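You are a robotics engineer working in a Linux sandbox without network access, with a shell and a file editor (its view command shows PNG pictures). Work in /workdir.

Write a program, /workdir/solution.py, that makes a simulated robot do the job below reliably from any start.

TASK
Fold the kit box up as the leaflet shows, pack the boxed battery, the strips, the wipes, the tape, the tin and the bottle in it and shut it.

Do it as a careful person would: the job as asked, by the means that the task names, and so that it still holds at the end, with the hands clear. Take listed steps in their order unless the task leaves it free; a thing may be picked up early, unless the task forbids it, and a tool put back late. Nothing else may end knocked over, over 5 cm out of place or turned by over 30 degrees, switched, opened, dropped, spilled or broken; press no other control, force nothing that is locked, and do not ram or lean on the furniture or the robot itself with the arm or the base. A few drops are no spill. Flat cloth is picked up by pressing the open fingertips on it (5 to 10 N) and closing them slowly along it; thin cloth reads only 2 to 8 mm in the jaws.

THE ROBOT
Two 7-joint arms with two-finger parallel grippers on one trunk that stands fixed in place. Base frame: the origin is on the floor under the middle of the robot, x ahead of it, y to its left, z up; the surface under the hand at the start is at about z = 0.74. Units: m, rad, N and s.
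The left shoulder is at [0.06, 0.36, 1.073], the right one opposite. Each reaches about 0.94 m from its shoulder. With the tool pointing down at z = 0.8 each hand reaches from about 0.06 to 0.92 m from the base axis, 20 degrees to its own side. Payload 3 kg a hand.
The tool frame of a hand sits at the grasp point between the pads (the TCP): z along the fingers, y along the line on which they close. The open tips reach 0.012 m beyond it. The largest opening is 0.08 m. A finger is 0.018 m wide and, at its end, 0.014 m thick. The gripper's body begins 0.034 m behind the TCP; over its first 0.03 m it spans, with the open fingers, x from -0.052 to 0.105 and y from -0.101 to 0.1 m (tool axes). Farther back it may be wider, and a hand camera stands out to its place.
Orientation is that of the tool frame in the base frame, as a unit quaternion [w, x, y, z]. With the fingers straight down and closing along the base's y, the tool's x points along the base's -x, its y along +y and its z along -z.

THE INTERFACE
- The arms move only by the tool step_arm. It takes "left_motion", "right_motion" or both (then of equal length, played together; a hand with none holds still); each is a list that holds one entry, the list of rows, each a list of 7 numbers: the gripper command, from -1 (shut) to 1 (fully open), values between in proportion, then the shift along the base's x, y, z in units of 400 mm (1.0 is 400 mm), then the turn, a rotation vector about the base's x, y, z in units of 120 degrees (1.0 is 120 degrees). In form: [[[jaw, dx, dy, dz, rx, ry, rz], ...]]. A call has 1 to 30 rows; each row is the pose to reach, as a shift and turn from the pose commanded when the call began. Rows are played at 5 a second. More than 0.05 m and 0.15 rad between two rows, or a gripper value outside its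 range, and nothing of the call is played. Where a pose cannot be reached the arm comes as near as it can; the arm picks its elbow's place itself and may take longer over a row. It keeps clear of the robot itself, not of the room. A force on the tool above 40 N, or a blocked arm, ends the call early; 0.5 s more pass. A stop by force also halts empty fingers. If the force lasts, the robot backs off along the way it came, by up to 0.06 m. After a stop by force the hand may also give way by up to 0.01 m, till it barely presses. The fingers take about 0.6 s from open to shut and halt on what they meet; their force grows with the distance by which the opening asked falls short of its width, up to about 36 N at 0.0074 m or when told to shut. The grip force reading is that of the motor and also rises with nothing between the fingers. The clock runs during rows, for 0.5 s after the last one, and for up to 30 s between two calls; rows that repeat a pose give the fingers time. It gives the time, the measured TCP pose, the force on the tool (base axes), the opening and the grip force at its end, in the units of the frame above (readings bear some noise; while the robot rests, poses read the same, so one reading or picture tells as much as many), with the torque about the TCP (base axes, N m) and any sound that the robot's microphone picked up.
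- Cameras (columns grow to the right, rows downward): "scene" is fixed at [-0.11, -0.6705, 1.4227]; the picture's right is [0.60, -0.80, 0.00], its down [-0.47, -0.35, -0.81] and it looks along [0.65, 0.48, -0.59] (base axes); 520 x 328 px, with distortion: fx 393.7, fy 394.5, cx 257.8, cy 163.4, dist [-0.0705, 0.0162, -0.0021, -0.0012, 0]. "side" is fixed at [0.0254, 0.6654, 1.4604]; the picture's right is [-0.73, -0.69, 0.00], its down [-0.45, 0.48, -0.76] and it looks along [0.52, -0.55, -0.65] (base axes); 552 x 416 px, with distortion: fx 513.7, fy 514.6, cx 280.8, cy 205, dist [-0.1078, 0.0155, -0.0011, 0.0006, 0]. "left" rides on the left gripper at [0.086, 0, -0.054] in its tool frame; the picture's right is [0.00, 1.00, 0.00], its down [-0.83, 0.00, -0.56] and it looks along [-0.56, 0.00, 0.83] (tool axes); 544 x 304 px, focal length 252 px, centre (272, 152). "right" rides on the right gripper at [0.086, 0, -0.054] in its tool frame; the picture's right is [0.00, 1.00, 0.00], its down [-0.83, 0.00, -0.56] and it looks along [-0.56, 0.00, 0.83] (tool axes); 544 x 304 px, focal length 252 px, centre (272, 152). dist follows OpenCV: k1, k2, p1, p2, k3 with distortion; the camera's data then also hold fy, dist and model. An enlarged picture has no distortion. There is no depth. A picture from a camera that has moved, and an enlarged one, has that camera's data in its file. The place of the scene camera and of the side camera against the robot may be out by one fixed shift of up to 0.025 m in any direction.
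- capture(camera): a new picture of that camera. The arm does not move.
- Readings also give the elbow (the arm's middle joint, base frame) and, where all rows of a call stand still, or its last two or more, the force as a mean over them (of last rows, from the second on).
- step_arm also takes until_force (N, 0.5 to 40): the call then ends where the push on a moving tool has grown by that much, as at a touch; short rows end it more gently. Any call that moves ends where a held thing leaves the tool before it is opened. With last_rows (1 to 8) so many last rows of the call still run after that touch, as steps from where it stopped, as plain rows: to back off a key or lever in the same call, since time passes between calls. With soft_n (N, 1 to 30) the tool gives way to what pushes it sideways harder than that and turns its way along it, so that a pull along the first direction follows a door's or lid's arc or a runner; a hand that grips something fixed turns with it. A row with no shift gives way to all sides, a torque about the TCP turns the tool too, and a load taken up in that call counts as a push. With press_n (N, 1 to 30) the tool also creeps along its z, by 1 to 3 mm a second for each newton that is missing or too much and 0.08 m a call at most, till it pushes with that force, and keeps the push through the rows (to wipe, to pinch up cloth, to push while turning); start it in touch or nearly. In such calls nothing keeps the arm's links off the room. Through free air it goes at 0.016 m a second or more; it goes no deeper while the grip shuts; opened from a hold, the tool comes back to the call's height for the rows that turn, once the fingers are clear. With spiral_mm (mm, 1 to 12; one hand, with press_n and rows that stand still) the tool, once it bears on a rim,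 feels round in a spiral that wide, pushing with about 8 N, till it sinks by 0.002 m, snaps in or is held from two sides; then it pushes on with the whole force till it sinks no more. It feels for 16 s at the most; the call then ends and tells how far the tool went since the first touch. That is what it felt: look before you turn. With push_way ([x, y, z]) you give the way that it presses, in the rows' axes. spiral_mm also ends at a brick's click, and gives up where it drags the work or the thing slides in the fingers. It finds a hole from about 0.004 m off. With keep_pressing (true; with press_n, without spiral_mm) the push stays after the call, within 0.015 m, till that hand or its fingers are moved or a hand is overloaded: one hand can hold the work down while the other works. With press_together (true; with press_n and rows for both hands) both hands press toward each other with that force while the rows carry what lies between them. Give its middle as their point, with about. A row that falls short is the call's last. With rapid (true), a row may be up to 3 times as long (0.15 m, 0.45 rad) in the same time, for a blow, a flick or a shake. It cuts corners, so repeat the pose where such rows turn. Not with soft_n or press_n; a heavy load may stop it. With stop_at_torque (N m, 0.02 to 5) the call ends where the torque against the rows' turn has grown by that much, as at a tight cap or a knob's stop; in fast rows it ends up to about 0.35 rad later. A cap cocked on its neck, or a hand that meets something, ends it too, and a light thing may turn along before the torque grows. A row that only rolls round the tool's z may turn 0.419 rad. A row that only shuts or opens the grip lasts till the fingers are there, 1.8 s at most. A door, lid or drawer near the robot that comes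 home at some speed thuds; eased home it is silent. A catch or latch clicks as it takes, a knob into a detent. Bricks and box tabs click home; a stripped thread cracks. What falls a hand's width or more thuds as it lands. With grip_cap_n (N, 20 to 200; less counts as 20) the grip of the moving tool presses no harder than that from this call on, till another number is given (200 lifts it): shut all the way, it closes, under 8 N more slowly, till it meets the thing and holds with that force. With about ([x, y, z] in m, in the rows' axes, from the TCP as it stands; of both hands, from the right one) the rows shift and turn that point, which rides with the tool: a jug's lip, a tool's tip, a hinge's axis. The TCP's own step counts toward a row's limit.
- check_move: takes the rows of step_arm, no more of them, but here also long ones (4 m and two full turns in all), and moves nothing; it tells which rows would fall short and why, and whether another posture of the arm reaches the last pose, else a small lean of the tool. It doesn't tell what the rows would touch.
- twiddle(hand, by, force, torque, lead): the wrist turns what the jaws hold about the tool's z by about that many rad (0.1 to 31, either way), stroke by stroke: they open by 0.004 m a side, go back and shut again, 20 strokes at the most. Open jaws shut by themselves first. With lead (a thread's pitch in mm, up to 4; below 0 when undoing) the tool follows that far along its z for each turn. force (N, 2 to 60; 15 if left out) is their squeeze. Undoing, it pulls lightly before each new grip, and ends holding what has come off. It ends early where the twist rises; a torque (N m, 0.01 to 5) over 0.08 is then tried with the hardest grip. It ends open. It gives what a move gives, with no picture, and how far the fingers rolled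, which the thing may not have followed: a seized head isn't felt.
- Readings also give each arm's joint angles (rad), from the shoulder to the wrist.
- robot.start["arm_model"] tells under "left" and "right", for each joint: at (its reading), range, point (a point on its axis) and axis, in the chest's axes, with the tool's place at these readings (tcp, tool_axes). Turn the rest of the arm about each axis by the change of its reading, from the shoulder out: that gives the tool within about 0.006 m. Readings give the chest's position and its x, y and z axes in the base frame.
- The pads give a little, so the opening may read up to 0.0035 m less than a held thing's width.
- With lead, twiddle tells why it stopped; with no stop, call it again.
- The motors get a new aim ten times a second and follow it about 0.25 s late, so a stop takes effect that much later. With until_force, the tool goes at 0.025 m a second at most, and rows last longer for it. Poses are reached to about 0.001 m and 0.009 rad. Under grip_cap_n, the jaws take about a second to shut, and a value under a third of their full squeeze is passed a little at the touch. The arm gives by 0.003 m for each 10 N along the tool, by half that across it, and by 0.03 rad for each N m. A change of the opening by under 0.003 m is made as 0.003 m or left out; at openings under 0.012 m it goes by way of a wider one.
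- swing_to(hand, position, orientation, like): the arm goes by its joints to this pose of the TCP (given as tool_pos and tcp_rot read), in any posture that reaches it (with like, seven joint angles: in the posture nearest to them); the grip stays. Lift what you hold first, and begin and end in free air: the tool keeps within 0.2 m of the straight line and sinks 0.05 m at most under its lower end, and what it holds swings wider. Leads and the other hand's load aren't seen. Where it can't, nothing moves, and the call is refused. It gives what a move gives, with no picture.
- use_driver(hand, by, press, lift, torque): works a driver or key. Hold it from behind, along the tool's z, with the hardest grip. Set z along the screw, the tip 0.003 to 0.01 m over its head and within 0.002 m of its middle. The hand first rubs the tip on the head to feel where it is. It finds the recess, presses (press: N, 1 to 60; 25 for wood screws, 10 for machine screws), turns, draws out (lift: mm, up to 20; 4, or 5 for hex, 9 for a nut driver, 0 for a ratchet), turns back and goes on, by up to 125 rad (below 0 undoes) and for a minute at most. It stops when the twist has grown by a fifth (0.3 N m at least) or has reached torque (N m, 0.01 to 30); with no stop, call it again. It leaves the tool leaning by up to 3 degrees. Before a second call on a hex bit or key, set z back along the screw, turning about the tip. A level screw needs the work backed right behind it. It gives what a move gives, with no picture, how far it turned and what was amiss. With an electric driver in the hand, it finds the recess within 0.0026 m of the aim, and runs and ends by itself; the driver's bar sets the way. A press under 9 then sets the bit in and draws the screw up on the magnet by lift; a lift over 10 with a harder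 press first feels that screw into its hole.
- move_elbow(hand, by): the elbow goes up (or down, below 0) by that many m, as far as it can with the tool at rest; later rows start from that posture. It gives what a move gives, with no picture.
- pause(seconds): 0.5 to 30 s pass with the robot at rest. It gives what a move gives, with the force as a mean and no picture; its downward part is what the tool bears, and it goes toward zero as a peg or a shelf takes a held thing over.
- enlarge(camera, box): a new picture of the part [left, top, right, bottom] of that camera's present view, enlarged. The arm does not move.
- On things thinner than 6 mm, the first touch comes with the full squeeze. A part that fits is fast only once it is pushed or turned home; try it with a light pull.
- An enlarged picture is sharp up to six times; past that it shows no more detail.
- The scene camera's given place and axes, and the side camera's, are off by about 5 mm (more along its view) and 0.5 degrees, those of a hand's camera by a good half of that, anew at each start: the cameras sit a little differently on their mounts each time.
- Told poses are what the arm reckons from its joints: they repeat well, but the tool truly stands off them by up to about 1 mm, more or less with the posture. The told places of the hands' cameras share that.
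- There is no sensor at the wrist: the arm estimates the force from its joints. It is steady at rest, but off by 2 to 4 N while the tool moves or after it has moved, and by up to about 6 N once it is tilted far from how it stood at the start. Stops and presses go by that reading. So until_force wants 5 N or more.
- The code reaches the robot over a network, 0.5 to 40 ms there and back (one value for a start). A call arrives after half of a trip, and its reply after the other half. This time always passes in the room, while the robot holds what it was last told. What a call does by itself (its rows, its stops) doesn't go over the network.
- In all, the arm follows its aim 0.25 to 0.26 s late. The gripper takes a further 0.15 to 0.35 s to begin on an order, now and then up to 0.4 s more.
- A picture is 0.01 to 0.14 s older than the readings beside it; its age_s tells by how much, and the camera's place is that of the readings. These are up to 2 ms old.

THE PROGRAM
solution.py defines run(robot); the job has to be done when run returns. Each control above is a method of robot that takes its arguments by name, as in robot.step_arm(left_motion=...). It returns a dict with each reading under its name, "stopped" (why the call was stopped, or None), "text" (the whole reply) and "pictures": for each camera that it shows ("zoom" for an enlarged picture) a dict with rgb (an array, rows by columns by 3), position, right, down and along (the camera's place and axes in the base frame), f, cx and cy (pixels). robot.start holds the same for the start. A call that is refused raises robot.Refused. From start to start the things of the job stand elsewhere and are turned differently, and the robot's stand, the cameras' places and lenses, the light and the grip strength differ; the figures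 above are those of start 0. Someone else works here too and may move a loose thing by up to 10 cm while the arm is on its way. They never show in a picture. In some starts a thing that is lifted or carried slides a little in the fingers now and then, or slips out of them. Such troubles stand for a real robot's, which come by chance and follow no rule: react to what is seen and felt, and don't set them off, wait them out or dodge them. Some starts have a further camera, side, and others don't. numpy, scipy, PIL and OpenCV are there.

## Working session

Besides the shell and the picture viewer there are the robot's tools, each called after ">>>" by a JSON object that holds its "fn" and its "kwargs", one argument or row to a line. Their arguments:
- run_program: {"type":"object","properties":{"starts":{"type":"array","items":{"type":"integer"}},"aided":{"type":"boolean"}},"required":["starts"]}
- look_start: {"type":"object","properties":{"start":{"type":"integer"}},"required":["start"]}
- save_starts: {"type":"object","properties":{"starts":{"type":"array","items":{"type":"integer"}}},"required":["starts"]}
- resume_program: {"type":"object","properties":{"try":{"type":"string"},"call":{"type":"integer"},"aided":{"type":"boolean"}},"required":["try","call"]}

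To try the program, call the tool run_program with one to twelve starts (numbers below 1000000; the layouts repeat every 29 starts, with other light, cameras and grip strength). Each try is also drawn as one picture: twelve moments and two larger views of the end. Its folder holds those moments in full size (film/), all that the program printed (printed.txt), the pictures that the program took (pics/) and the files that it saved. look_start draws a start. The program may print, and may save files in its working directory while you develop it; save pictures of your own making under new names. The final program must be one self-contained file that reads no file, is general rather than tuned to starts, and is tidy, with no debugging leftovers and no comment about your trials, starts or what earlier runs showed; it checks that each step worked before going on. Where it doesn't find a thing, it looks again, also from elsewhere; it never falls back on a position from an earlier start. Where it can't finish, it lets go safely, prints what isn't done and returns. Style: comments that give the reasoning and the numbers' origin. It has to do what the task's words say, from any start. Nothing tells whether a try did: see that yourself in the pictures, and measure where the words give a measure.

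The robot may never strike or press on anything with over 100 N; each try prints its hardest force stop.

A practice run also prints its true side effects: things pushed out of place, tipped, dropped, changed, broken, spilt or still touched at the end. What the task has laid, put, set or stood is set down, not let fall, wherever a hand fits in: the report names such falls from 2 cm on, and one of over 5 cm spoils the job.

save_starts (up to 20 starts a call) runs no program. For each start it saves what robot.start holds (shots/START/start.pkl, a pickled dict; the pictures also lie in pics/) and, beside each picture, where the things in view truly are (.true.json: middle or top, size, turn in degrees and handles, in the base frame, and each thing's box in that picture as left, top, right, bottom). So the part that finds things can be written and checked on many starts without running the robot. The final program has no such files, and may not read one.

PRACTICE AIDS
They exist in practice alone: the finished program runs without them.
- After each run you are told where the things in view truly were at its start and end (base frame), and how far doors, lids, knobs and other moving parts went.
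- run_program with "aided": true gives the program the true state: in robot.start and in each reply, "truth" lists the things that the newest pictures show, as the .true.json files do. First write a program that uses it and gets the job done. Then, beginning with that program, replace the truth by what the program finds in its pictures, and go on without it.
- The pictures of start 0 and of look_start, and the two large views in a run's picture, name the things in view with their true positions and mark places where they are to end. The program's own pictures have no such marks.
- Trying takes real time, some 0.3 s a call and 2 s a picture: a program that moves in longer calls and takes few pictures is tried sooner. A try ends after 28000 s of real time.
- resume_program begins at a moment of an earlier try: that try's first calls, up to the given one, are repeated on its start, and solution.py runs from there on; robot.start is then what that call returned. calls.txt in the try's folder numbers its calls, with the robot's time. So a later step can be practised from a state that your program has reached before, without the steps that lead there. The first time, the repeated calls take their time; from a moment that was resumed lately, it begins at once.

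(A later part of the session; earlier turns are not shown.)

```bash
cd /workdir; cat dev/head.py; cat dev/core.py
```

```text
"""Folds the kit box as the leaflet shows, packs the six items in it and shuts the lid.

Lengths are in mm, angles in degrees, forces in N. All that is looked for is found with the two hand cameras.
"""
import collections
import contextlib
import itertools
import re

import cv2
import numpy as np
from scipy.spatial.transform import Rotation

DEG = np.pi / 180
UP = np.array([0.0, 0.0, 1.0])
TIP = np.array([0.0, 0.0, 12.0])
WRIST = 207.0
TABLE = 740.0
CARD = 3.0
HANDS = ('left', 'right')
SHOULDERS = {'left': np.array([60.0, 360.0]), 'right': np.array([60.0, -360.0])}


class Upset(Exception):
    """Something is not as expected: the hands let go, look again and repeat the step."""


# ---------------------------------------------------------------- geometry

def sin(a):
    return np.sin(a * DEG)


def cos(a):
    return np.cos(a * DEG)


def wrap(a, period=360):
    return (a + period / 2) % period - period / 2


def heading(a):
    return np.array([cos(a), sin(a), 0.0])


def bearing(way):
    return np.arctan2(way[1], way[0]) / DEG


def turn(axis, degrees):
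    return cv2.Rodrigues(np.array(axis, float) * degrees * DEG)[0]


def attitude(camera, lean=0.0, toward=0.0):
    """Fingers down, the camera side facing `camera`; the hand's top then leans `toward` (headings, degrees)."""
    x = heading(camera)
    return turn(heading(toward + 90), lean) @ np.column_stack([x, np.cross(-UP, x), -UP])


def block(xs, ys, zs):
    return np.array(list(itertools.product(xs, ys, zs)), float)


class Frame:
    """The box's own axes: u toward the robot, v toward the lid, w up from the table."""

    def __init__(self, x, y, yaw, mirror=False):
        self.origin, self.yaw, self.mirror = np.array([x, y, TABLE]), yaw, mirror
        self.axes = turn(UP, yaw) @ np.diag([-1.0 if mirror else 1.0, 1, 1])
        self.flip = np.diag([1, -1.0 if mirror else 1.0, 1])

    def point(self, p):
        return self.origin + np.array(p, float) @ self.axes.T

    def local(self, p):
        return (np.array(p, float) - self.origin) @ self.axes

    def way(self, d):
        return [float(a) for a in self.axes @ np.array(d, float)]

    def pose(self, p, R, part=TIP):
        """The TCP pose that puts the tool's point `part` at p."""
        return self.point(np.array(p, float) - R @ np.array(part, float)), self.axes @ R @ self.flip

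    def unpose(self, pose, part=TIP):
        R = self.axes.T @ pose[1] @ self.flip
        return self.local(pose[0]) + R @ np.array(part, float), R


# ---------------------------------------------------------------- the hands

def other(hand):
    return HANDS[hand == 'left']


def nearest_hand(p):
    return min(HANDS, key=lambda hand: np.linalg.norm(p[:2] - SHOULDERS[hand]))


def hand_blocks(opening):
    """The hand as blocks (x range, y range, lowest z) in tool axes: the fingers, which thicken upward, and then
    the body, the plug box, the camera and the wrist."""
    gap = opening / 2
    fingers = [(-9, 9, *sorted((s * gap, s * (gap + thick))), z) for s in (1, -1) for thick, z in ((14, 12), (20, -10), (27, -22))]
    return np.array(fingers + [(-31, 31, -101, 101, -34), (-54, -30, -16, 16, -47), (30, 105, -16, 16, -50), (-55, 55, -55, 55, -115)])


def hand_corners(p, R):
    """Points on the lower edges of the hand whose fingertips are at p."""
    corners = [block((x0, x1), np.linspace(y0, y1, 2 + int((y1 - y0) / 60)), (z,)) for x0, x1, y0, y1, z in hand_blocks(0)]
    return (np.vstack(corners) - TIP) @ R.T + p


def gap_to(points, pose, blocks):
    """How far the points stay from the blocks, which go on upward because the hand comes from above."""
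    q = ((points - pose[0]) @ pose[1])[:, None]
    x0, x1, y0, y1, z = blocks.T
    return np.maximum.reduce([x0 - q[..., 0], q[..., 0] - x1, y0 - q[..., 1], q[..., 1] - y1, q[..., 2] - z]).min(initial=500)


def tool_pose(reading, hand):
    w, x, y, z = reading[hand + '_tcp_rot']
    return np.array(reading[hand + '_tool_pos']) * 1000, Rotation.from_quat([x, y, z, w]).as_matrix()


def wrist_roll(hand, pose):
    """The last joint's angle for this pose, counted from the middle of its range, which goes 164 degrees either way."""
    return wrap(bearing(pose[1][:, 0]) - bearing(pose[0][:2] - SHOULDERS[hand]) - (135 if hand == 'left' else 225))


def stretch(hand, pose):
    """How far the wrist is from the shoulder's axis, and how near it may come before the elbow is folded right up."""
    wrist = pose[0] - WRIST * pose[1][:, 2]
    # Folded up, the arm keeps joint 6 200 mm from the shoulder, and the hand's axis lies 88 mm beyond that joint.
    return np.linalg.norm(wrist[:2] - SHOULDERS[hand]), 88 + np.sqrt(max(204 ** 2 - (wrist[2] - 1073) ** 2, 135 ** 2))


def eased(hand, p, R, margin):
    """The pose, leaning away from the shoulder about the fingertips if it is too near for the arm."""
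    reach, least = stretch(hand, (p, R))
    lean = turn(heading(bearing(p[:2] - SHOULDERS[hand]) + 90), np.clip(least + margin - reach, 0, 110) / (WRIST + TIP[2]) / DEG)
    return p + R @ TIP - lean @ R @ TIP, lean @ R


def robot_parts(reading):
    """Convex bodies around the fingers, hands and wrists, to be left out of the pictures."""
    parts = []
    for hand in HANDS:
        (p, R), gap = tool_pose(reading, hand), reading[hand + '_opening'] * 500
        own = [np.vstack([block((-9, 9), (s * gap, s * (gap + 14)), (low,)), block((-9, 9), (s * gap, s * (gap + thick)), (high,))])
               for s in (1, -1) for low, high, thick in ((12, -9, 14), (-6, -36, 27))]
        own += [block((-54, 31), (-102, 102), (-36, -115)), block((-50, 50), (-50, 50), (-115, -260))]
        parts += [corners @ R.T + p for corners in own]
    return parts


class Arms:
    """Plays poses (base frame; position, rotation and perhaps an opening) and keeps track of what was commanded."""

    def __init__(self, robot):
        self.robot, self.last = robot, robot.start
        self.aim = {hand: self.pose(hand) for hand in HANDS}
        self.jaw = {hand: self.opening(hand) for hand in HANDS}
        self.unsure, self.clicks, self.cramped = set(), 0, 0

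    def pose(self, hand):
        return tool_pose(self.last, hand)

    def opening(self, hand):
        return self.last[hand + '_opening'] * 1000

    def force(self, hand):
        return np.array(self.last[hand + '_wrist_force'], float)

    def rolled(self, hand):
        """The last joint's reading, counted like `wrist_roll`."""
        return (self.last[hand + '_joint angles'][6] / DEG + 45) * (1 if hand == 'left' else -1)

    def holds(self, hand):
        """Fingers that have lost their load read no force until they meet."""
        return self.opening(hand) > 10 and self.last[hand + '_finger_force'] > 6

    def route(self, hand, poses, opening=None, step=40.0, twist=8.0, margin=0):
        """Rows through the poses, at most `step` mm and `twist` degrees apart."""
        (p0, R0), rows, jaw = self.aim[hand], [], self.jaw[hand] if opening is None else opening
        rolled = self.rolled(hand)
        for p, R, *more in poses:
            jaw = more[0] if more else jaw
            # A roll may have to go the long way round, to stay within the last joint's range.
            roll = wrap(bearing(R[:, 0]) - bearing(R0[:, 0]))
            if abs(roll) > 30:
                roll += 360 * round((wrist_roll(hand, (p, R)) - rolled - roll) / 360)
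            rolled += roll
            tilt = Rotation.from_matrix(turn(UP, -roll) @ R @ R0.T).as_rotvec() / DEG
            n = int(max(1, np.ceil(np.linalg.norm(p - p0) / step), np.ceil(np.hypot(roll, np.linalg.norm(tilt)) / twist)))
            for n in (n, 2 * n, 4 * n):
                way = [eased(hand, p0 + (p - p0) * k, turn(UP, roll * k) @ turn(tilt, k) @ R0, margin + self.cramped) for k in np.arange(n + 1) / n]
                if all(np.trace(a[1].T @ b[1]) > 1 + 2 * cos(8.4) for a, b in zip(way, way[1:])):
                    break
            # The first lean for a greater margin takes rows of its own.
            first = Rotation.from_matrix(way[0][1] @ R0.T).as_rotvec() / DEG * (not rows)
            m = int(np.linalg.norm(first) / 8 + 0.99)
            rows += [(p0 + (way[0][0] - p0) * k, turn(first, k) @ R0, jaw) for k in np.arange(1, m + 1) / max(m, 1)]
            rows += [(*pose, jaw) for pose in way[1:]]
            p0, R0 = p, R
        return rows

    def play(self, routes, may_stop=False, carrying=False, **options):
        """Plays each hand's rows. A stop is an upset, unless it may stop: then the answer tells whether it got through."""
        n, done, slips = max(map(len, routes.values())), 0, 0
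        routes = {hand: rows + rows[-1:] * (n - len(rows)) for hand, rows in routes.items()}
        while done < n:
            end, motions = min(n, done + 30), {}
            for hand, rows in routes.items():
                p0, R0 = self.aim[hand]
                motions[hand] = np.array([[np.clip(jaw / 40 - 1, -1, 1), *(p - p0) / 400,
                                           *Rotation.from_matrix(R @ R0.T).as_rotvec() / (120 * DEG)] for p, R, jaw in rows[done:end]])
                end = min([end, *done + np.flatnonzero(abs(motions[hand][:, 1:]).max(1) > 0.99)])
            self.last = self.robot.step_arm(**{hand + '_motion': [rows[:end - done].tolist()] for hand, rows in motions.items()}, **options)
            self.clicks += sum(line.count('click') for line in self.last['text'].splitlines() if line.startswith('heard'))
            why = self.last['stopped'] or ('out of reach' if 'out of reach' in self.last['text'] else None)
            if re.search(r'4[\d, ]* at its end', self.last['text']):
                # The elbow is folded right up, in a posture that needs more room than most.
                self.cramped = min(self.cramped + 10, 40)
            for hand, rows in routes.items():
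                p, R, self.jaw[hand] = rows[end - 1]
                if 'press_n' in options:
                    # The press has crept along its way; the aim lies 1 mm beyond the tool for each 4 N.
                    way = np.array(options['push_way'])
                    p = p + way * (way @ (self.pose(hand)[0] - p) - 0.25 * way @ self.force(hand))
                self.aim[hand] = self.pose(hand) if why else (p, R)
                if why or 'press_n' in options:
                    self.unsure.add(hand)
            if why and 'left the tool' in why and not carrying and slips < 6:
                # A finger that slides off a panel it pushes reads like a lost load: go on from that row.
                row = re.search(r'row (\d+)', why)
                end, slips = done + (int(row.group(1)) - 1 if row else 0), slips + 1
            elif why and (why == 'out of reach' or not may_stop):
                raise Upset(why)
            elif why:
                return False
            done = end
        return True

    def move(self, hand, *poses, opening=None, step=40.0, twist=8.0, free=False, **options):
        through = self.play({hand: self.route(hand, poses or [self.aim[hand]], opening, step, twist)}, **options)
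        if free and through:
            self.resync(hand)
        return through

    def press(self, hand, poses, force, way, **options):
        return self.move(hand, *poses, press_n=force, push_way=way, **options)

    def go(self, poses, **options):
        """Moves through free air with one hand or both, and stands still long enough for a sharp picture."""
        self.play({hand: self.route(hand, way + way[-1:] * 2, margin=20) for hand, way in poses.items()}, **options)
        for hand in poses:
            self.resync(hand)

    def resync(self, hand):
        """In free air the tool stands where it is commanded, which a press or a stop has left unknown."""
        if hand in self.unsure or np.linalg.norm(self.pose(hand)[0] - self.aim[hand][0]) > 1.5:
            self.aim[hand] = self.pose(hand)
            self.unsure.discard(hand)

    def unwind(self, hand):
        """Near the trunk the shoulder's first and third joints wind up against each other, which costs reach later."""
        joints = self.last[hand + '_joint angles']
        if abs(joints[2]) > 0.7:
            with contextlib.suppress(self.robot.Refused):
                self.last = self.robot.swing_to(hand=hand, position=self.last[hand + '_tool_pos'], orientation=self.last[hand + '_tcp_rot'],
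                                                like=[0.6, -0.3, 0, joints[3], 0, 1.0, 0.6])
                log('   unwound', hand, np.round(joints, 1), np.round(self.last[hand + '_joint angles'], 1))  # DEV
                self.aim[hand] = self.pose(hand)

    def pause(self, seconds):
        self.last = self.robot.pause(seconds=seconds)
```

```bash
cd /workdir; sed -n 1,420p dev/job.py
```

```text
# ---------------------------------------------------------------- the job

# Fingertips, attitude and opening of each hand for the first looks. The cameras face three ways, which shows their
# errors on the mounts, and the fingers hide other parts of the table when open than when shut.
SURVEY = (((380, 260, 1140), (180, 12, 0), (380, -300, 1140), (180, 12, 0), 80),
          ((380, 260, 1140), (180, 12, 0), (380, -300, 1140), (180, 12, 0), 0),
          ((520, 170, 1080), (90, 0, 0), (520, -230, 1080), (270, 0, 0), 0),
          ((720, 300, 1090), (20, 15, 200), (720, -350, 1090), (340, 15, 160), 80))
SECOND_LOOK = (((620, 380, 1090), (180, 10, 0), (620, -430, 1090), (180, 10, 0), 80),
               ((480, 420, 1060), (90, 20, 270), (480, -480, 1060), (270, 20, 90), 80),
               ((780, 330, 1090), (90, 10, 270), (780, -380, 1090), (270, 10, 90), 80))
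# Where each item goes (u, v, heading of its length): one layer, with 6 mm around it and the fingers as it is set
# down in this order, and clear of where the wings and the flap come in.
SLOTS = {'battery': (-40, -26, 0), 'strips': (-5, 40, 90), 'wipes': (50, 5, 0),
         'tape': (53, -47, 90), 'tin': (54, 54, 90), 'bottle': (-60, 40, 90)}
# The fingertips take an item 7 mm above its foot, which puts the pads on the middle of its sides.
GRIP_HEIGHT = 7.0
# `rise` is the fingertips' height over the item's middle. A plain grasp is upright and across the item's width.
Grasp = collections.namedtuple('Grasp', 'cost hand R rise width opening plain')
# A pose that costs more than this is out of the arm's reach, or the hand would meet something.
TOO_DEAR = 55


def on_chain(front, top, inner, r):
    """The point on the inner wall's outside that lies r from its crease, with the three creases at these angles."""
    def along(a):
        return np.array([0, -cos(a), sin(a)])
    slope = front + top + inner
    return [0, -89, 1.5] + 50 * along(front) + 7 * along(front + top) + r * along(slope) + 1.5 * along(slope - 90)


class Job:
    """F is the hand at the box's front wall, B the one at its lid. Places are in the box's axes unless said otherwise."""

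    def __init__(self, robot):
        self.robot, self.arms = robot, Arms(robot)
        self.mounts = {hand: np.zeros(6) for hand in HANDS}
        self.folds, self.items, self.held, self.dropped, self.done = {}, {}, {}, set(), []
        self.attempt, self.misses, self.holding = 0, [], np.zeros(3)

    # ------------------------------------------------------------ looking

    def view(self, hand):
        picture = self.robot.capture(camera=hand)['pictures'][hand]
        keep(self, picture, hand)  # DEV
        return View(picture, hand, self.mounts[hand], robot_parts(self.arms.last))

    def look_round(self, stations):
        views = []
        for left, left_attitude, right, right_attitude, opening in stations:
            ways = {}
            for hand, p, angles in (('left', left, left_attitude), ('right', right, right_attitude)):
                q, Q = self.arms.aim[hand]
                # Each new attempt looks from a little elsewhere.
                p = p + heading(100 * self.attempt) * 35 * (self.attempt > 0)
                ways[hand] = [(np.r_[q[:2], max(q[2], 1060)], Q), (p, attitude(*angles), opening)]
            self.arms.go(ways)
            views += [self.view(hand) for hand in HANDS]
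        return views

    def survey(self):
        """Finds the blank, and by its known outline the cameras' errors; then the table's edge, the leaflet and the items."""
        views = self.look_round(SURVEY)
        fit = fit_box(views[:4], search_box(views[:4], Frame(500, 0, 0), {}, range(0, 360, 6)), {}, {})
        mounts = {hand: np.zeros(6) for hand in HANDS}
        fit = fit_box(views, fit.place, {}, {}, mounts, (8, 4, 3, 3))
        log('survey', fit.share, mounts)  # DEV
        if fit.share < 0.85:
            raise Upset('the blank is not seen at one place in all the pictures')
        mirror = abs(wrap(fit.place.yaw)) < 90
        self.mounts, self.box = mounts, Frame(*fit.place.origin[:2], fit.place.yaw, mirror)
        self.F, self.B = HANDS[::-1] if mirror else HANDS
        self.edge, self.leaflet = find_table_edge(views, self.box), find_leaflet(views, self.box)
        if self.edge is None or self.leaflet is None:
            raise Upset("the table's edge or the leaflet is not seen")
        self.find_items(views, ITEMS)
        if len(self.items) < len(ITEMS):
            views += self.look_round(SECOND_LOOK)
            self.find_items(views, ITEMS)
        self.clutter = find_clutter(views, self.box, self.leaflet, self.edge, self.items)
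        # Between the outermost things that lie on it, there is surely table.
        ys = [spot.middle[1] for spot in self.items.values()] + list(self.box.point([(0, -190, 0), (0, 300, 0)])[:, 1])
        self.span = min(ys) - 10, max(ys) + 10
        log('edge', np.round(self.edge, 2), 'leaflet', self.leaflet.middle.round(), 'clutter', len(self.clutter) // 3, {n: s.middle[:2].round().tolist() for n, s in self.items.items()})  # DEV
        # A close look tells a camera's shift on its mount from its turn.
        self.arms.go({hand: [(np.array([480.0, y, 1060]), attitude(180))] for hand, y in zip(HANDS, (250, -250))})
        self.hover({self.F: ((40, -110), attitude(0), 0), self.B: ((40, 230), attitude(0), 0)})
        views, mounts = views[:8] + [self.view(hand) for hand in HANDS], dict(mounts)
        fit = fit_box(views, self.box, {}, {}, mounts, (6, 4, 3))
        log('survey', fit.share, mounts)  # DEV
        if fit.share > 0.93:
            self.mounts, self.box = mounts, fit.place

    def find_items(self, views, names, radius=np.inf):
        """Notes where the pictures show these items lying flat; answers with those that they don't show."""
        missing = []
        for name in names:
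            def possible(p):
                return self.could_lie(p) and (name not in self.items or np.linalg.norm(p - self.items[name].middle) < radius)

            spot = agree(views, name, TABLE + CARD * (name in self.done), possible)
            if spot:
                level = TABLE + CARD * (abs(self.box.local(spot.middle)[:2]) < (106, 89)).all()
                self.items[name] = spot._replace(middle=np.r_[spot.middle[:2], level + ITEMS[name][2] / 2])
            else:
                missing.append(name)
        return missing

    def could_lie(self, p):
        """On the table and not on the leaflet; higher than on edge only on the box."""
        borne = (p[..., 2] < TABLE + 36) | (abs(self.box.local(p)[..., :2] - (0, 100)) < (130, 215)).all(-1)
        return borne & (p[..., 0] - self.edge[0] - self.edge[1] * p[..., 1] > -10) & (self.leaflet.gap(p) > 10)

    def loose(self):
        return {name: spot for name, spot in self.items.items() if name not in self.done and not self.in_tray(name)}

    def in_tray(self, name):
        return 'front' in self.done and (abs(self.box.local(self.items[name].middle)[:2]) < (106, 89)).all()

    def settle(self, place):
        """Notes the box's new place; what lies in it has gone along."""
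        for name, spot in self.items.items():
            if self.in_tray(name):
                self.items[name] = spot._replace(middle=place.point(self.box.local(spot.middle)), yaw=spot.yaw + place.yaw - self.box.yaw)
        self.box = place

    def stand_back(self):
        """Both hands go up to where their cameras, between them, see all of the box."""
        goals, height = {self.F: np.array([100, -110, 260]), self.B: np.array([100, 230, 260])}, self.top() + 40
        tips = {hand: self.tip(hand) for hand in HANDS}
        self.arms.go({hand: [self.box.pose([p[0], p[1], max(p[2], height)], R)] for hand, (p, R) in tips.items()})
        # The hand that stands more in the other's way goes first.
        for hand in sorted(HANDS, key=lambda h: np.linalg.norm((tips[h][0] - goals[other(h)])[:2])):
            self.arms.go({hand: [self.box.pose(goals[hand], attitude(0, 12, 180)) + (0,)]})
            self.arms.unwind(hand)

    def inspect(self, *guesses):
        """Measures the box's place and folds. Each guess names folds that may have changed, and what they may be now."""
        self.stand_back()
        views, unsure = [self.view(hand) for hand in HANDS], {name for guess in guesses for name in guess}
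        slack = {**dict.fromkeys(self.folds, 1.5), **dict.fromkeys(unsure, 30)}
        for far in (False, True):
            fits, place = [], self.box
            for guess in guesses or ({},):
                folds = {**self.folds, **guess}
                for span in (40, 10) if far else ():
                    place = search_box(views, place, folds, place.yaw + np.linspace(-span, span, 17))
                fits.append(fit_box(views, place, folds, slack))
            fit = min(fits, key=lambda f: f.misfit)
            seen(self, 'inspect', fit, views)  # DEV
            if fit.share > 0.8 and fit.unsure < 1.5:
                self.settle(fit.place)
                self.folds.update({name: fit.folds[name] for name in unsure})
                self.find_items(views, self.loose(), 130)
                return views
        raise Upset('the box is not seen as it should be')

    def check(self, *hands):
        """A look from where the hands are now, to be sure that the box still lies there, and to the millimetre."""
        views = [self.view(hand) for hand in hands or HANDS]
        fit = fit_box(views, self.box, self.folds, {name: 1 for name in self.folds}, reaches=(12, 6, 4, 3), off=3)
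        seen(self, 'check', fit, views)  # DEV
        if fit.share < (0.4 if self.attempt else 0.55):
            raise Upset('the box has moved')
        self.settle(fit.place)
        return views

    # ------------------------------------------------------------ simple moves

    def tip(self, hand, part=TIP):
        return self.box.unpose(self.arms.aim[hand], part)

    def top(self):
        """The height of the box's highest point, with the walls' 53 mm as the least."""
        return max(53, box_points(self.box, self.folds)[:, 2].max() - TABLE)

    def lift(self, hand, height=90):
        p, R = self.tip(hand)
        self.arms.move(hand, self.box.pose([p[0], p[1], max(p[2], height)], R), free=True)

    def hover(self, goals, height=None):
        """Brings each hand over its goal (place, attitude, opening), by way of a height that clears the box."""
        ways, height = {}, height or self.top() + 37
        for hand, (p, R, opening) in goals.items():
            q, Q = self.tip(hand)
            ways[hand] = [self.box.pose([q[0], q[1], max(q[2], height)], Q), self.box.pose([p[0], p[1], height], R) + (opening,)]
        self.arms.go(ways)

    def descend(self, hand, p, R, part=TIP):
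        """At 90 mm/s, so that meeting something unforeseen ends in a moderate force."""
        self.arms.move(hand, self.box.pose(p, R, part), step=18, free=True)

    def touch(self, hand, p, R, part=TIP, deeper=3.0):
        """Feels down for the card at p and answers with its height. The force reading may jump as a move begins."""
        for _ in range(3):
            through = self.arms.move(hand, self.box.pose(p - UP * deeper, R, part), step=1.5, until_force=7, may_stop=True)
            height = self.box.unpose(self.arms.pose(hand), part)[0][2]
            if through or height < p[2] + 1.5:
                break
        if abs(height - p[2]) > 3:
            raise Upset('the card is not felt where it should be')
        self.arms.aim[hand] = self.box.pose([p[0], p[1], height], R, part)
        return height

    def bear(self, hand):
        """Presses with the holding force and goes on doing so. The arm's give adds a sideways push, which is corrected."""
        arms = self.arms
        for share in (0, 1, 1):
            p, R = arms.aim[hand]
            # Sideways, the force changes by 2 to 3 N for each mm.
            shift = share * np.clip((arms.force(hand) + self.holding) * [1, 1, 0] / 3, -5, 5)
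            arms.press(hand, [(p + shift, R)] * 3, -self.holding[2], [0, 0, -1], keep_pressing=True, may_stop=True)

    def hold_for(self, holder, u, v, R, force, hand, p, Q, opening=0):
        """One hand pins the card to the table with its shut fingers, while the other waits over its work at p."""
        self.hover({holder: ((u, v), R, 0), hand: (p, Q, opening)})
        self.check()
        self.hover({holder: ((u, v), R, 0)})
        spot = np.array([u, v, CARD + (block((-9, 9), (-13, 13), (0,)) @ R[2]).max()])
        self.descend(holder, spot + UP * 5, R)
        self.touch(holder, spot, R)
        # The table's friction alone would not bear the work's push, so the holder also pushes toward the other hand.
        toward = heading(90 * round(bearing(np.array(p[:2]) - (u, v)) / 90))
        self.holding = force * (self.box.axes @ toward / 5 - UP)
        self.bear(holder)
        show(self, 'holding', holder)  # DEV
        self.check(hand)

    # ------------------------------------------------------------ folding

    def meet_edge(self, hand, holder, edge, out, R, part, push):
        """Sets the side of the shut fingers against a flat panel's edge, hard enough to lift it by friction."""
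        arms, at, o = self.arms, self.box.pose, heading(out)
        # The arm's height is unsure by 1 mm and the card is 3 mm thick, so its top is felt first, where table bears it.
        overhang = self.on_table(edge) < -15
        gauge = edge - o * (-12 if overhang else 9 + np.clip(4 - self.on_table(edge), 0, 20))
        # The hand goes across low down, where its wrist passes under the other arm.
        p, Q = self.tip(hand, part)
        arms.go({hand: [at([p[0], p[1], 30], Q, part), at(gauge + UP * 30, R, part)]})
        self.descend(hand, gauge + UP * 7, R, part)
        top = 0 if overhang else self.touch(hand, gauge + UP * CARD, R, part)
        arms.move(hand, at(gauge + UP * (top + 3), R, part), at(edge + o * 5 + UP * (top + 3), R, part), step=8)
        arms.move(hand, *[at(edge + o * 5 + UP * (top - d), R, part) for d in (0, 1, 1.6, 2.2)], may_stop=True)
        show(self, f'down {top:.1f}', hand)  # DEV
        if arms.force(holder)[2] < -0.5 * self.holding[2]:
            self.bear(holder)
        arms.move(hand, at(edge - o * 0.5 + UP * (top - 2.2), R, part), step=2, may_stop=True)
        # The press overshoots by a share of what is missing, so it is built up in steps.
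        for force in np.linspace(8, push, 2 + (push > 15)):
            arms.press(hand, [arms.aim[hand]] * 4, force, self.box.way(-o))
        show(self, 'preload', hand, holder)  # DEV
        return top - 2.2

    def on_table(self, p):
        x, y, _ = self.box.point(p)
        return x - self.edge[0] - self.edge[1] * y

    def fold_panel(self, name, hand, holder, crease, aside, length, camera, angle, lean=0):
        """Lifts a flat panel by its edge and pushes it over to `angle`; held there for 6 s, it stays at 0.6 of that.

        The hard pushes go through `crease`, in line with the holder, or they would spin the box. The last part is
        done `aside` from there, where the two hands can pass each other.
        """
        arms, at, out = self.arms, self.box.pose, PANELS[name][2]
        crease, o, R, way = np.r_[crease, 0.0], heading(out), attitude(camera), self.box.way(-heading(out))
        part, now = TIP + np.array([9, 13, 0]) * np.round(R.T @ -o), self.folds.get(name, 0)

        def rise(p, a, start):
            return at(p + UP * length * (sin(a) - sin(start)) - o * length * (cos(start) - cos(a)), R, part)

        if now < 9:
            # The crease takes up to 6.5 N at the edge, and friction gives half of the push. That carries the edge to
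            # 32 degrees, from where it springs back to 12 mm above the table: enough for the finger's side.
            push = 22 if name == 'flap' else 16 if name == 'near wing' else 20
            low = self.meet_edge(hand, holder, crease + o * length, out, R, part, push)
            p = self.tip(hand, part)[0]
            arms.press(hand, [rise(p, a, 0) for a in [*np.arange(1, 10, 1.25), *range(10, 33, 2)] + [32] * 6], push, way)
            show(self, 'lifted', hand)  # DEV
            q = self.box.unpose(arms.pose(hand), part)[0]
            give = (q - crease) @ o - np.sqrt(max(length ** 2 - (q[2] - low) ** 2, 0))
            if abs(give) > 14:
                raise Upset(f'the {name} did not come up')
            crease, now = crease + o * (give + 1), 12
            clear = crease + o * (length + 7) + UP * (q[2] + 8)
            arms.move(hand, at(q + o * 3 + UP * 8, R, part), at(clear, R, part), at(clear + aside, R, part), step=20, free=True)
        else:
            self.hover({hand: (crease + aside + o * (length * cos(min(now, 85)) + 22), R, 0)}, 60)
        crease = crease + aside
        p = crease + o * (length * cos(min(now, 85)) + 3.5) + UP * max(2.5, length * sin(now) - 12)
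        arms.move(hand, at(p + o * 3, R, part), at(p, R, part), step=15, may_stop=True)
        if now < 50:
            arms.press(hand, [rise(p, a, now) for a in [now] * 5 + [*np.arange(now + 2, 61, 3)]], 10, way)
        show(self, '58', hand)  # DEV
        # Up to the vertical the edge rests on the finger's side; beyond it the finger's corner bears 12 mm from the edge.
        r = length - 12
        arc = [at(crease + o * (length * cos(a) + 1.5) + UP * (length * sin(a) - 11.5), R, part) for a in (68, 76, 84) if a > now - 4]
        over = [at(crease + o * (r * cos(a) + 1.5 * sin(a)) + UP * (1.5 + r * sin(a) - 1.5 * cos(a)),
                   attitude(camera, lean * min(1, (a - 92) / 40), out), part) for a in np.linspace(92, angle, int((angle - 92) / 8) + 1)]
        arms.move(hand, *arc, *over)
        show(self, 'folded', hand)  # DEV
        arms.pause(6)
        arms.move(hand, *over[-2::-2], at(crease + o * 20 + UP * r, R, part), free=True)
        self.folds[name] = 0.58 * angle

    def measure(self, name):
        """A panel that stands upright shows little of its outline and may read too high: it never rests beyond the forecast."""
        forecast = self.folds.get(name, 0)
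        # Pushed far over, a side bends its ears back against the flat front and back walls.
        ears = [ear for ear, panel in PANELS.items() if panel[0] == name]
        self.inspect(*[{name: a, **dict.fromkeys(ears, -10 * (a > 70))} for a in (forecast, 45, 15, 0)])
        if forecast > 70:
            self.folds[name] = min(self.folds[name], forecast)

    def expect(self, name, least):
        self.measure(name)
        if self.folds[name] < least:
            raise Upset(f'the {name} stands at {self.folds[name]:.0f} degrees')

    def fold_side(self, name):
        """A side has to rest upright: if it leans out, its ears stand too high for the inner wall to pass over them."""
        s = 1 if 'near' in name else -1
        # The near side is folded by the hand that it points to, so that the arms don't cross.
        t = -1 if s > 0 and (self.box.axes[1, 0] > 0) ^ (self.F == 'left') ^ (len(self.misses) % 2 == 1) else 1
        hand, holder = (self.F, self.B)[::t]
        if self.folds.get(name, 0) < 72:
            R = attitude(0, 25, 155 * t) if s > 0 else attitude(0, 19, 90)
            self.hold_for(holder, -40 * s, 47 * t, R, 27, hand, (s * 166, -70 * t), attitude(0))
            self.fold_panel(name, hand, holder, (s * 106.5, 34 * t), np.array([0, -104 * t, 0]), 50, 0, 155, 15)
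            self.expect(name, 72)

    def fold_ear(self, name):
        """Pinches an ear and turns it about its crease: a finger's push would bend the side instead."""
        su, sv = 1 if 'near' in name else -1, 1 if 'back' in name else -1
        arms, (hand, holder) = self.arms, (self.B, self.F)[::sv]
        tilt, start = turn([0, 1, 0], su * 3), max(self.folds.get(name, 0), -8)

        def grip(a, height=31, facing=None):
            spin = tilt @ turn(UP, su * sv * a)
            return [su * 106.5, sv * 85.7, 1.5] + spin @ [0, sv * 38, height], spin @ (R if facing is None else facing)

        def sweep(angles):
            arms.move(hand, *[self.box.pose(*grip(a)) for a in angles])

        def rolled(facing):
            rolls = [wrist_roll(hand, self.box.pose(*grip(a, facing=facing))) for a in (77, start, 77, 154)]
            return abs(np.unwrap(np.radians(rolls))).max()

        # Of the two ways to face the ear, the wrist has room for the whole turn in one.
        R = min(attitude(90), attitude(-90), key=rolled)
        if arms.force(holder)[2] > 12 and self.tip(holder)[0][2] < 12:
            self.hover({hand: (*grip(start), 40)}, 75)
            self.check(hand)
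        else:
            self.hold_for(holder, 0, -170 if sv > 0 else 215, attitude(0, 10, -90 * sv), 25, hand, *grip(start), 40)
        self.descend(hand, *grip(start))
        arms.move(hand, opening=0, grip_cap_n=20)
        show(self, 'pinched', hand)  # DEV
        if not 1.2 < arms.opening(hand) < 6:
            raise Upset(f'the {name} is not between the fingers')
        try:
            sweep(np.arange(start + 7, 154, 7.5).tolist() + [154])
        finally:
            spin = tilt.T @ self.box.unpose(arms.pose(hand))[1] @ R.T
            self.folds[name] = max(start, 0.58 * ((su * sv * bearing(spin[:, 0]) + 90) % 360 - 90))
        arms.pause(6)
        pinched = arms.opening(hand) > 1.2
        sweep(np.linspace(154, 90, 9)[1:])
        arms.move(hand, opening=30)
        arms.move(hand, self.box.pose(*grip(90, 80)), free=True)
        show(self, 'ear released', hand)  # DEV
        if not pinched:
            self.folds[name] = start
            raise Upset(f'the {name} slipped from the fingers')

    def raise_front(self):
        """Front wall, wall top and inner wall lie as one chain. Lifted by its end and held, it stays 25 mm up."""
        arms, hand, R, part = self.arms, self.F, attitude(0), TIP - [0, 13, 0]
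        self.hold_for(self.B, 0, 28, attitude(0, 15, 90), 24, hand, (0, -200), R)
        at = self.box.pose
        self.meet_edge(hand, self.B, np.array([0, -194.3, 0]), -90, R, part, 12)
        # A steady push would buckle the 105 mm chain. Bowed by a few mm, it keeps up 10 N by its own spring.
        p = self.tip(hand, part)[0]
        arms.move(hand, *[at(p + [0, 105 - np.sqrt(105 ** 2 - h * h) + np.interp(h, (3, 40, 73), (0, 3, 5)), h], R, part)
                          for h in [1, 2, 3, 4, 6, 8, *range(10, 74, 3)]])
        show(self, 'lifted', hand)  # DEV
        arms.pause(3)
        p = self.tip(hand, part)[0]
        arms.move(hand, at(p + [0, -4, 8], R, part), at([0, -235, p[2] + 8], R, part), step=20, free=True, may_stop=True)

    def roll_front(self):
        """Pushes the front wall up, then the wall top and the inner wall over the ears and down into the tray."""
        arms, hand, rest = self.arms, self.F, self.chain()
        start = sum(rest)

        def pushing(slope, inward=0):
            """The leading finger on the inner wall's outside, when that has turned by `slope` in all."""
            # The crease with the longest lever gives first: the front wall until the ears stop it, then the wall top.
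            load = np.clip((slope - start) / 26, 0, 1)
            top, inner = rest[1] + 11 * load, rest[2] + np.interp(slope, (110, 150), (8, 14)) * load
            # The front wall bends the ears in. Sliding toward the crease, the finger's friction eases that, and beyond
            # 150 degrees it draws the wall back, so that the ears spring out from under the inner wall.
            front = min(slope - top - inner, np.interp(slope, (150, 172), (92, 86)))
            top = min(slope - front - inner, max(79, top))
            p = on_chain(front, top, slope - front - top, np.interp(slope, (92, 150), (42, 34)) if slope > 90 else 48.3)
            if slope <= 90:
                p += [0, inward * np.interp(slope, (start + 15, max(start + 16, 80)), (1, 0)), -np.interp(slope, (30, 70, 90), (14, 12, 6.3))]
                p[2] = max(p[2], 2.5)
            # The hand leans in, so that the finger keeps its lever when the inner wall comes down on the ears.
            lean, opening = np.interp(slope, (135, 173, 208, 222), (0, 25, 42, 45)), np.interp(slope, (98, 125), (0, 50))
            return self.box.pose(p, attitude(0, lean, 90), TIP - [0, opening / 2 + 13, 0]) + (opening,)

        def straddling(inner, outer, w, lean=0):
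            return self.box.pose([0, inner, w], attitude(0, lean, 90), TIP - [0, (inner - outer) / 2, 0]) + (inner - outer,)

        p, R = self.box.unpose(pushing(start)[:2])
        p += 12 * np.array([0, -sin(max(start, 90)), -cos(max(start, 90))])
        self.hold_for(self.B, 0, 260, attitude(0, 12, 90), 15, hand, p, R, pushing(start)[2])
        self.descend(hand, p, R)
```

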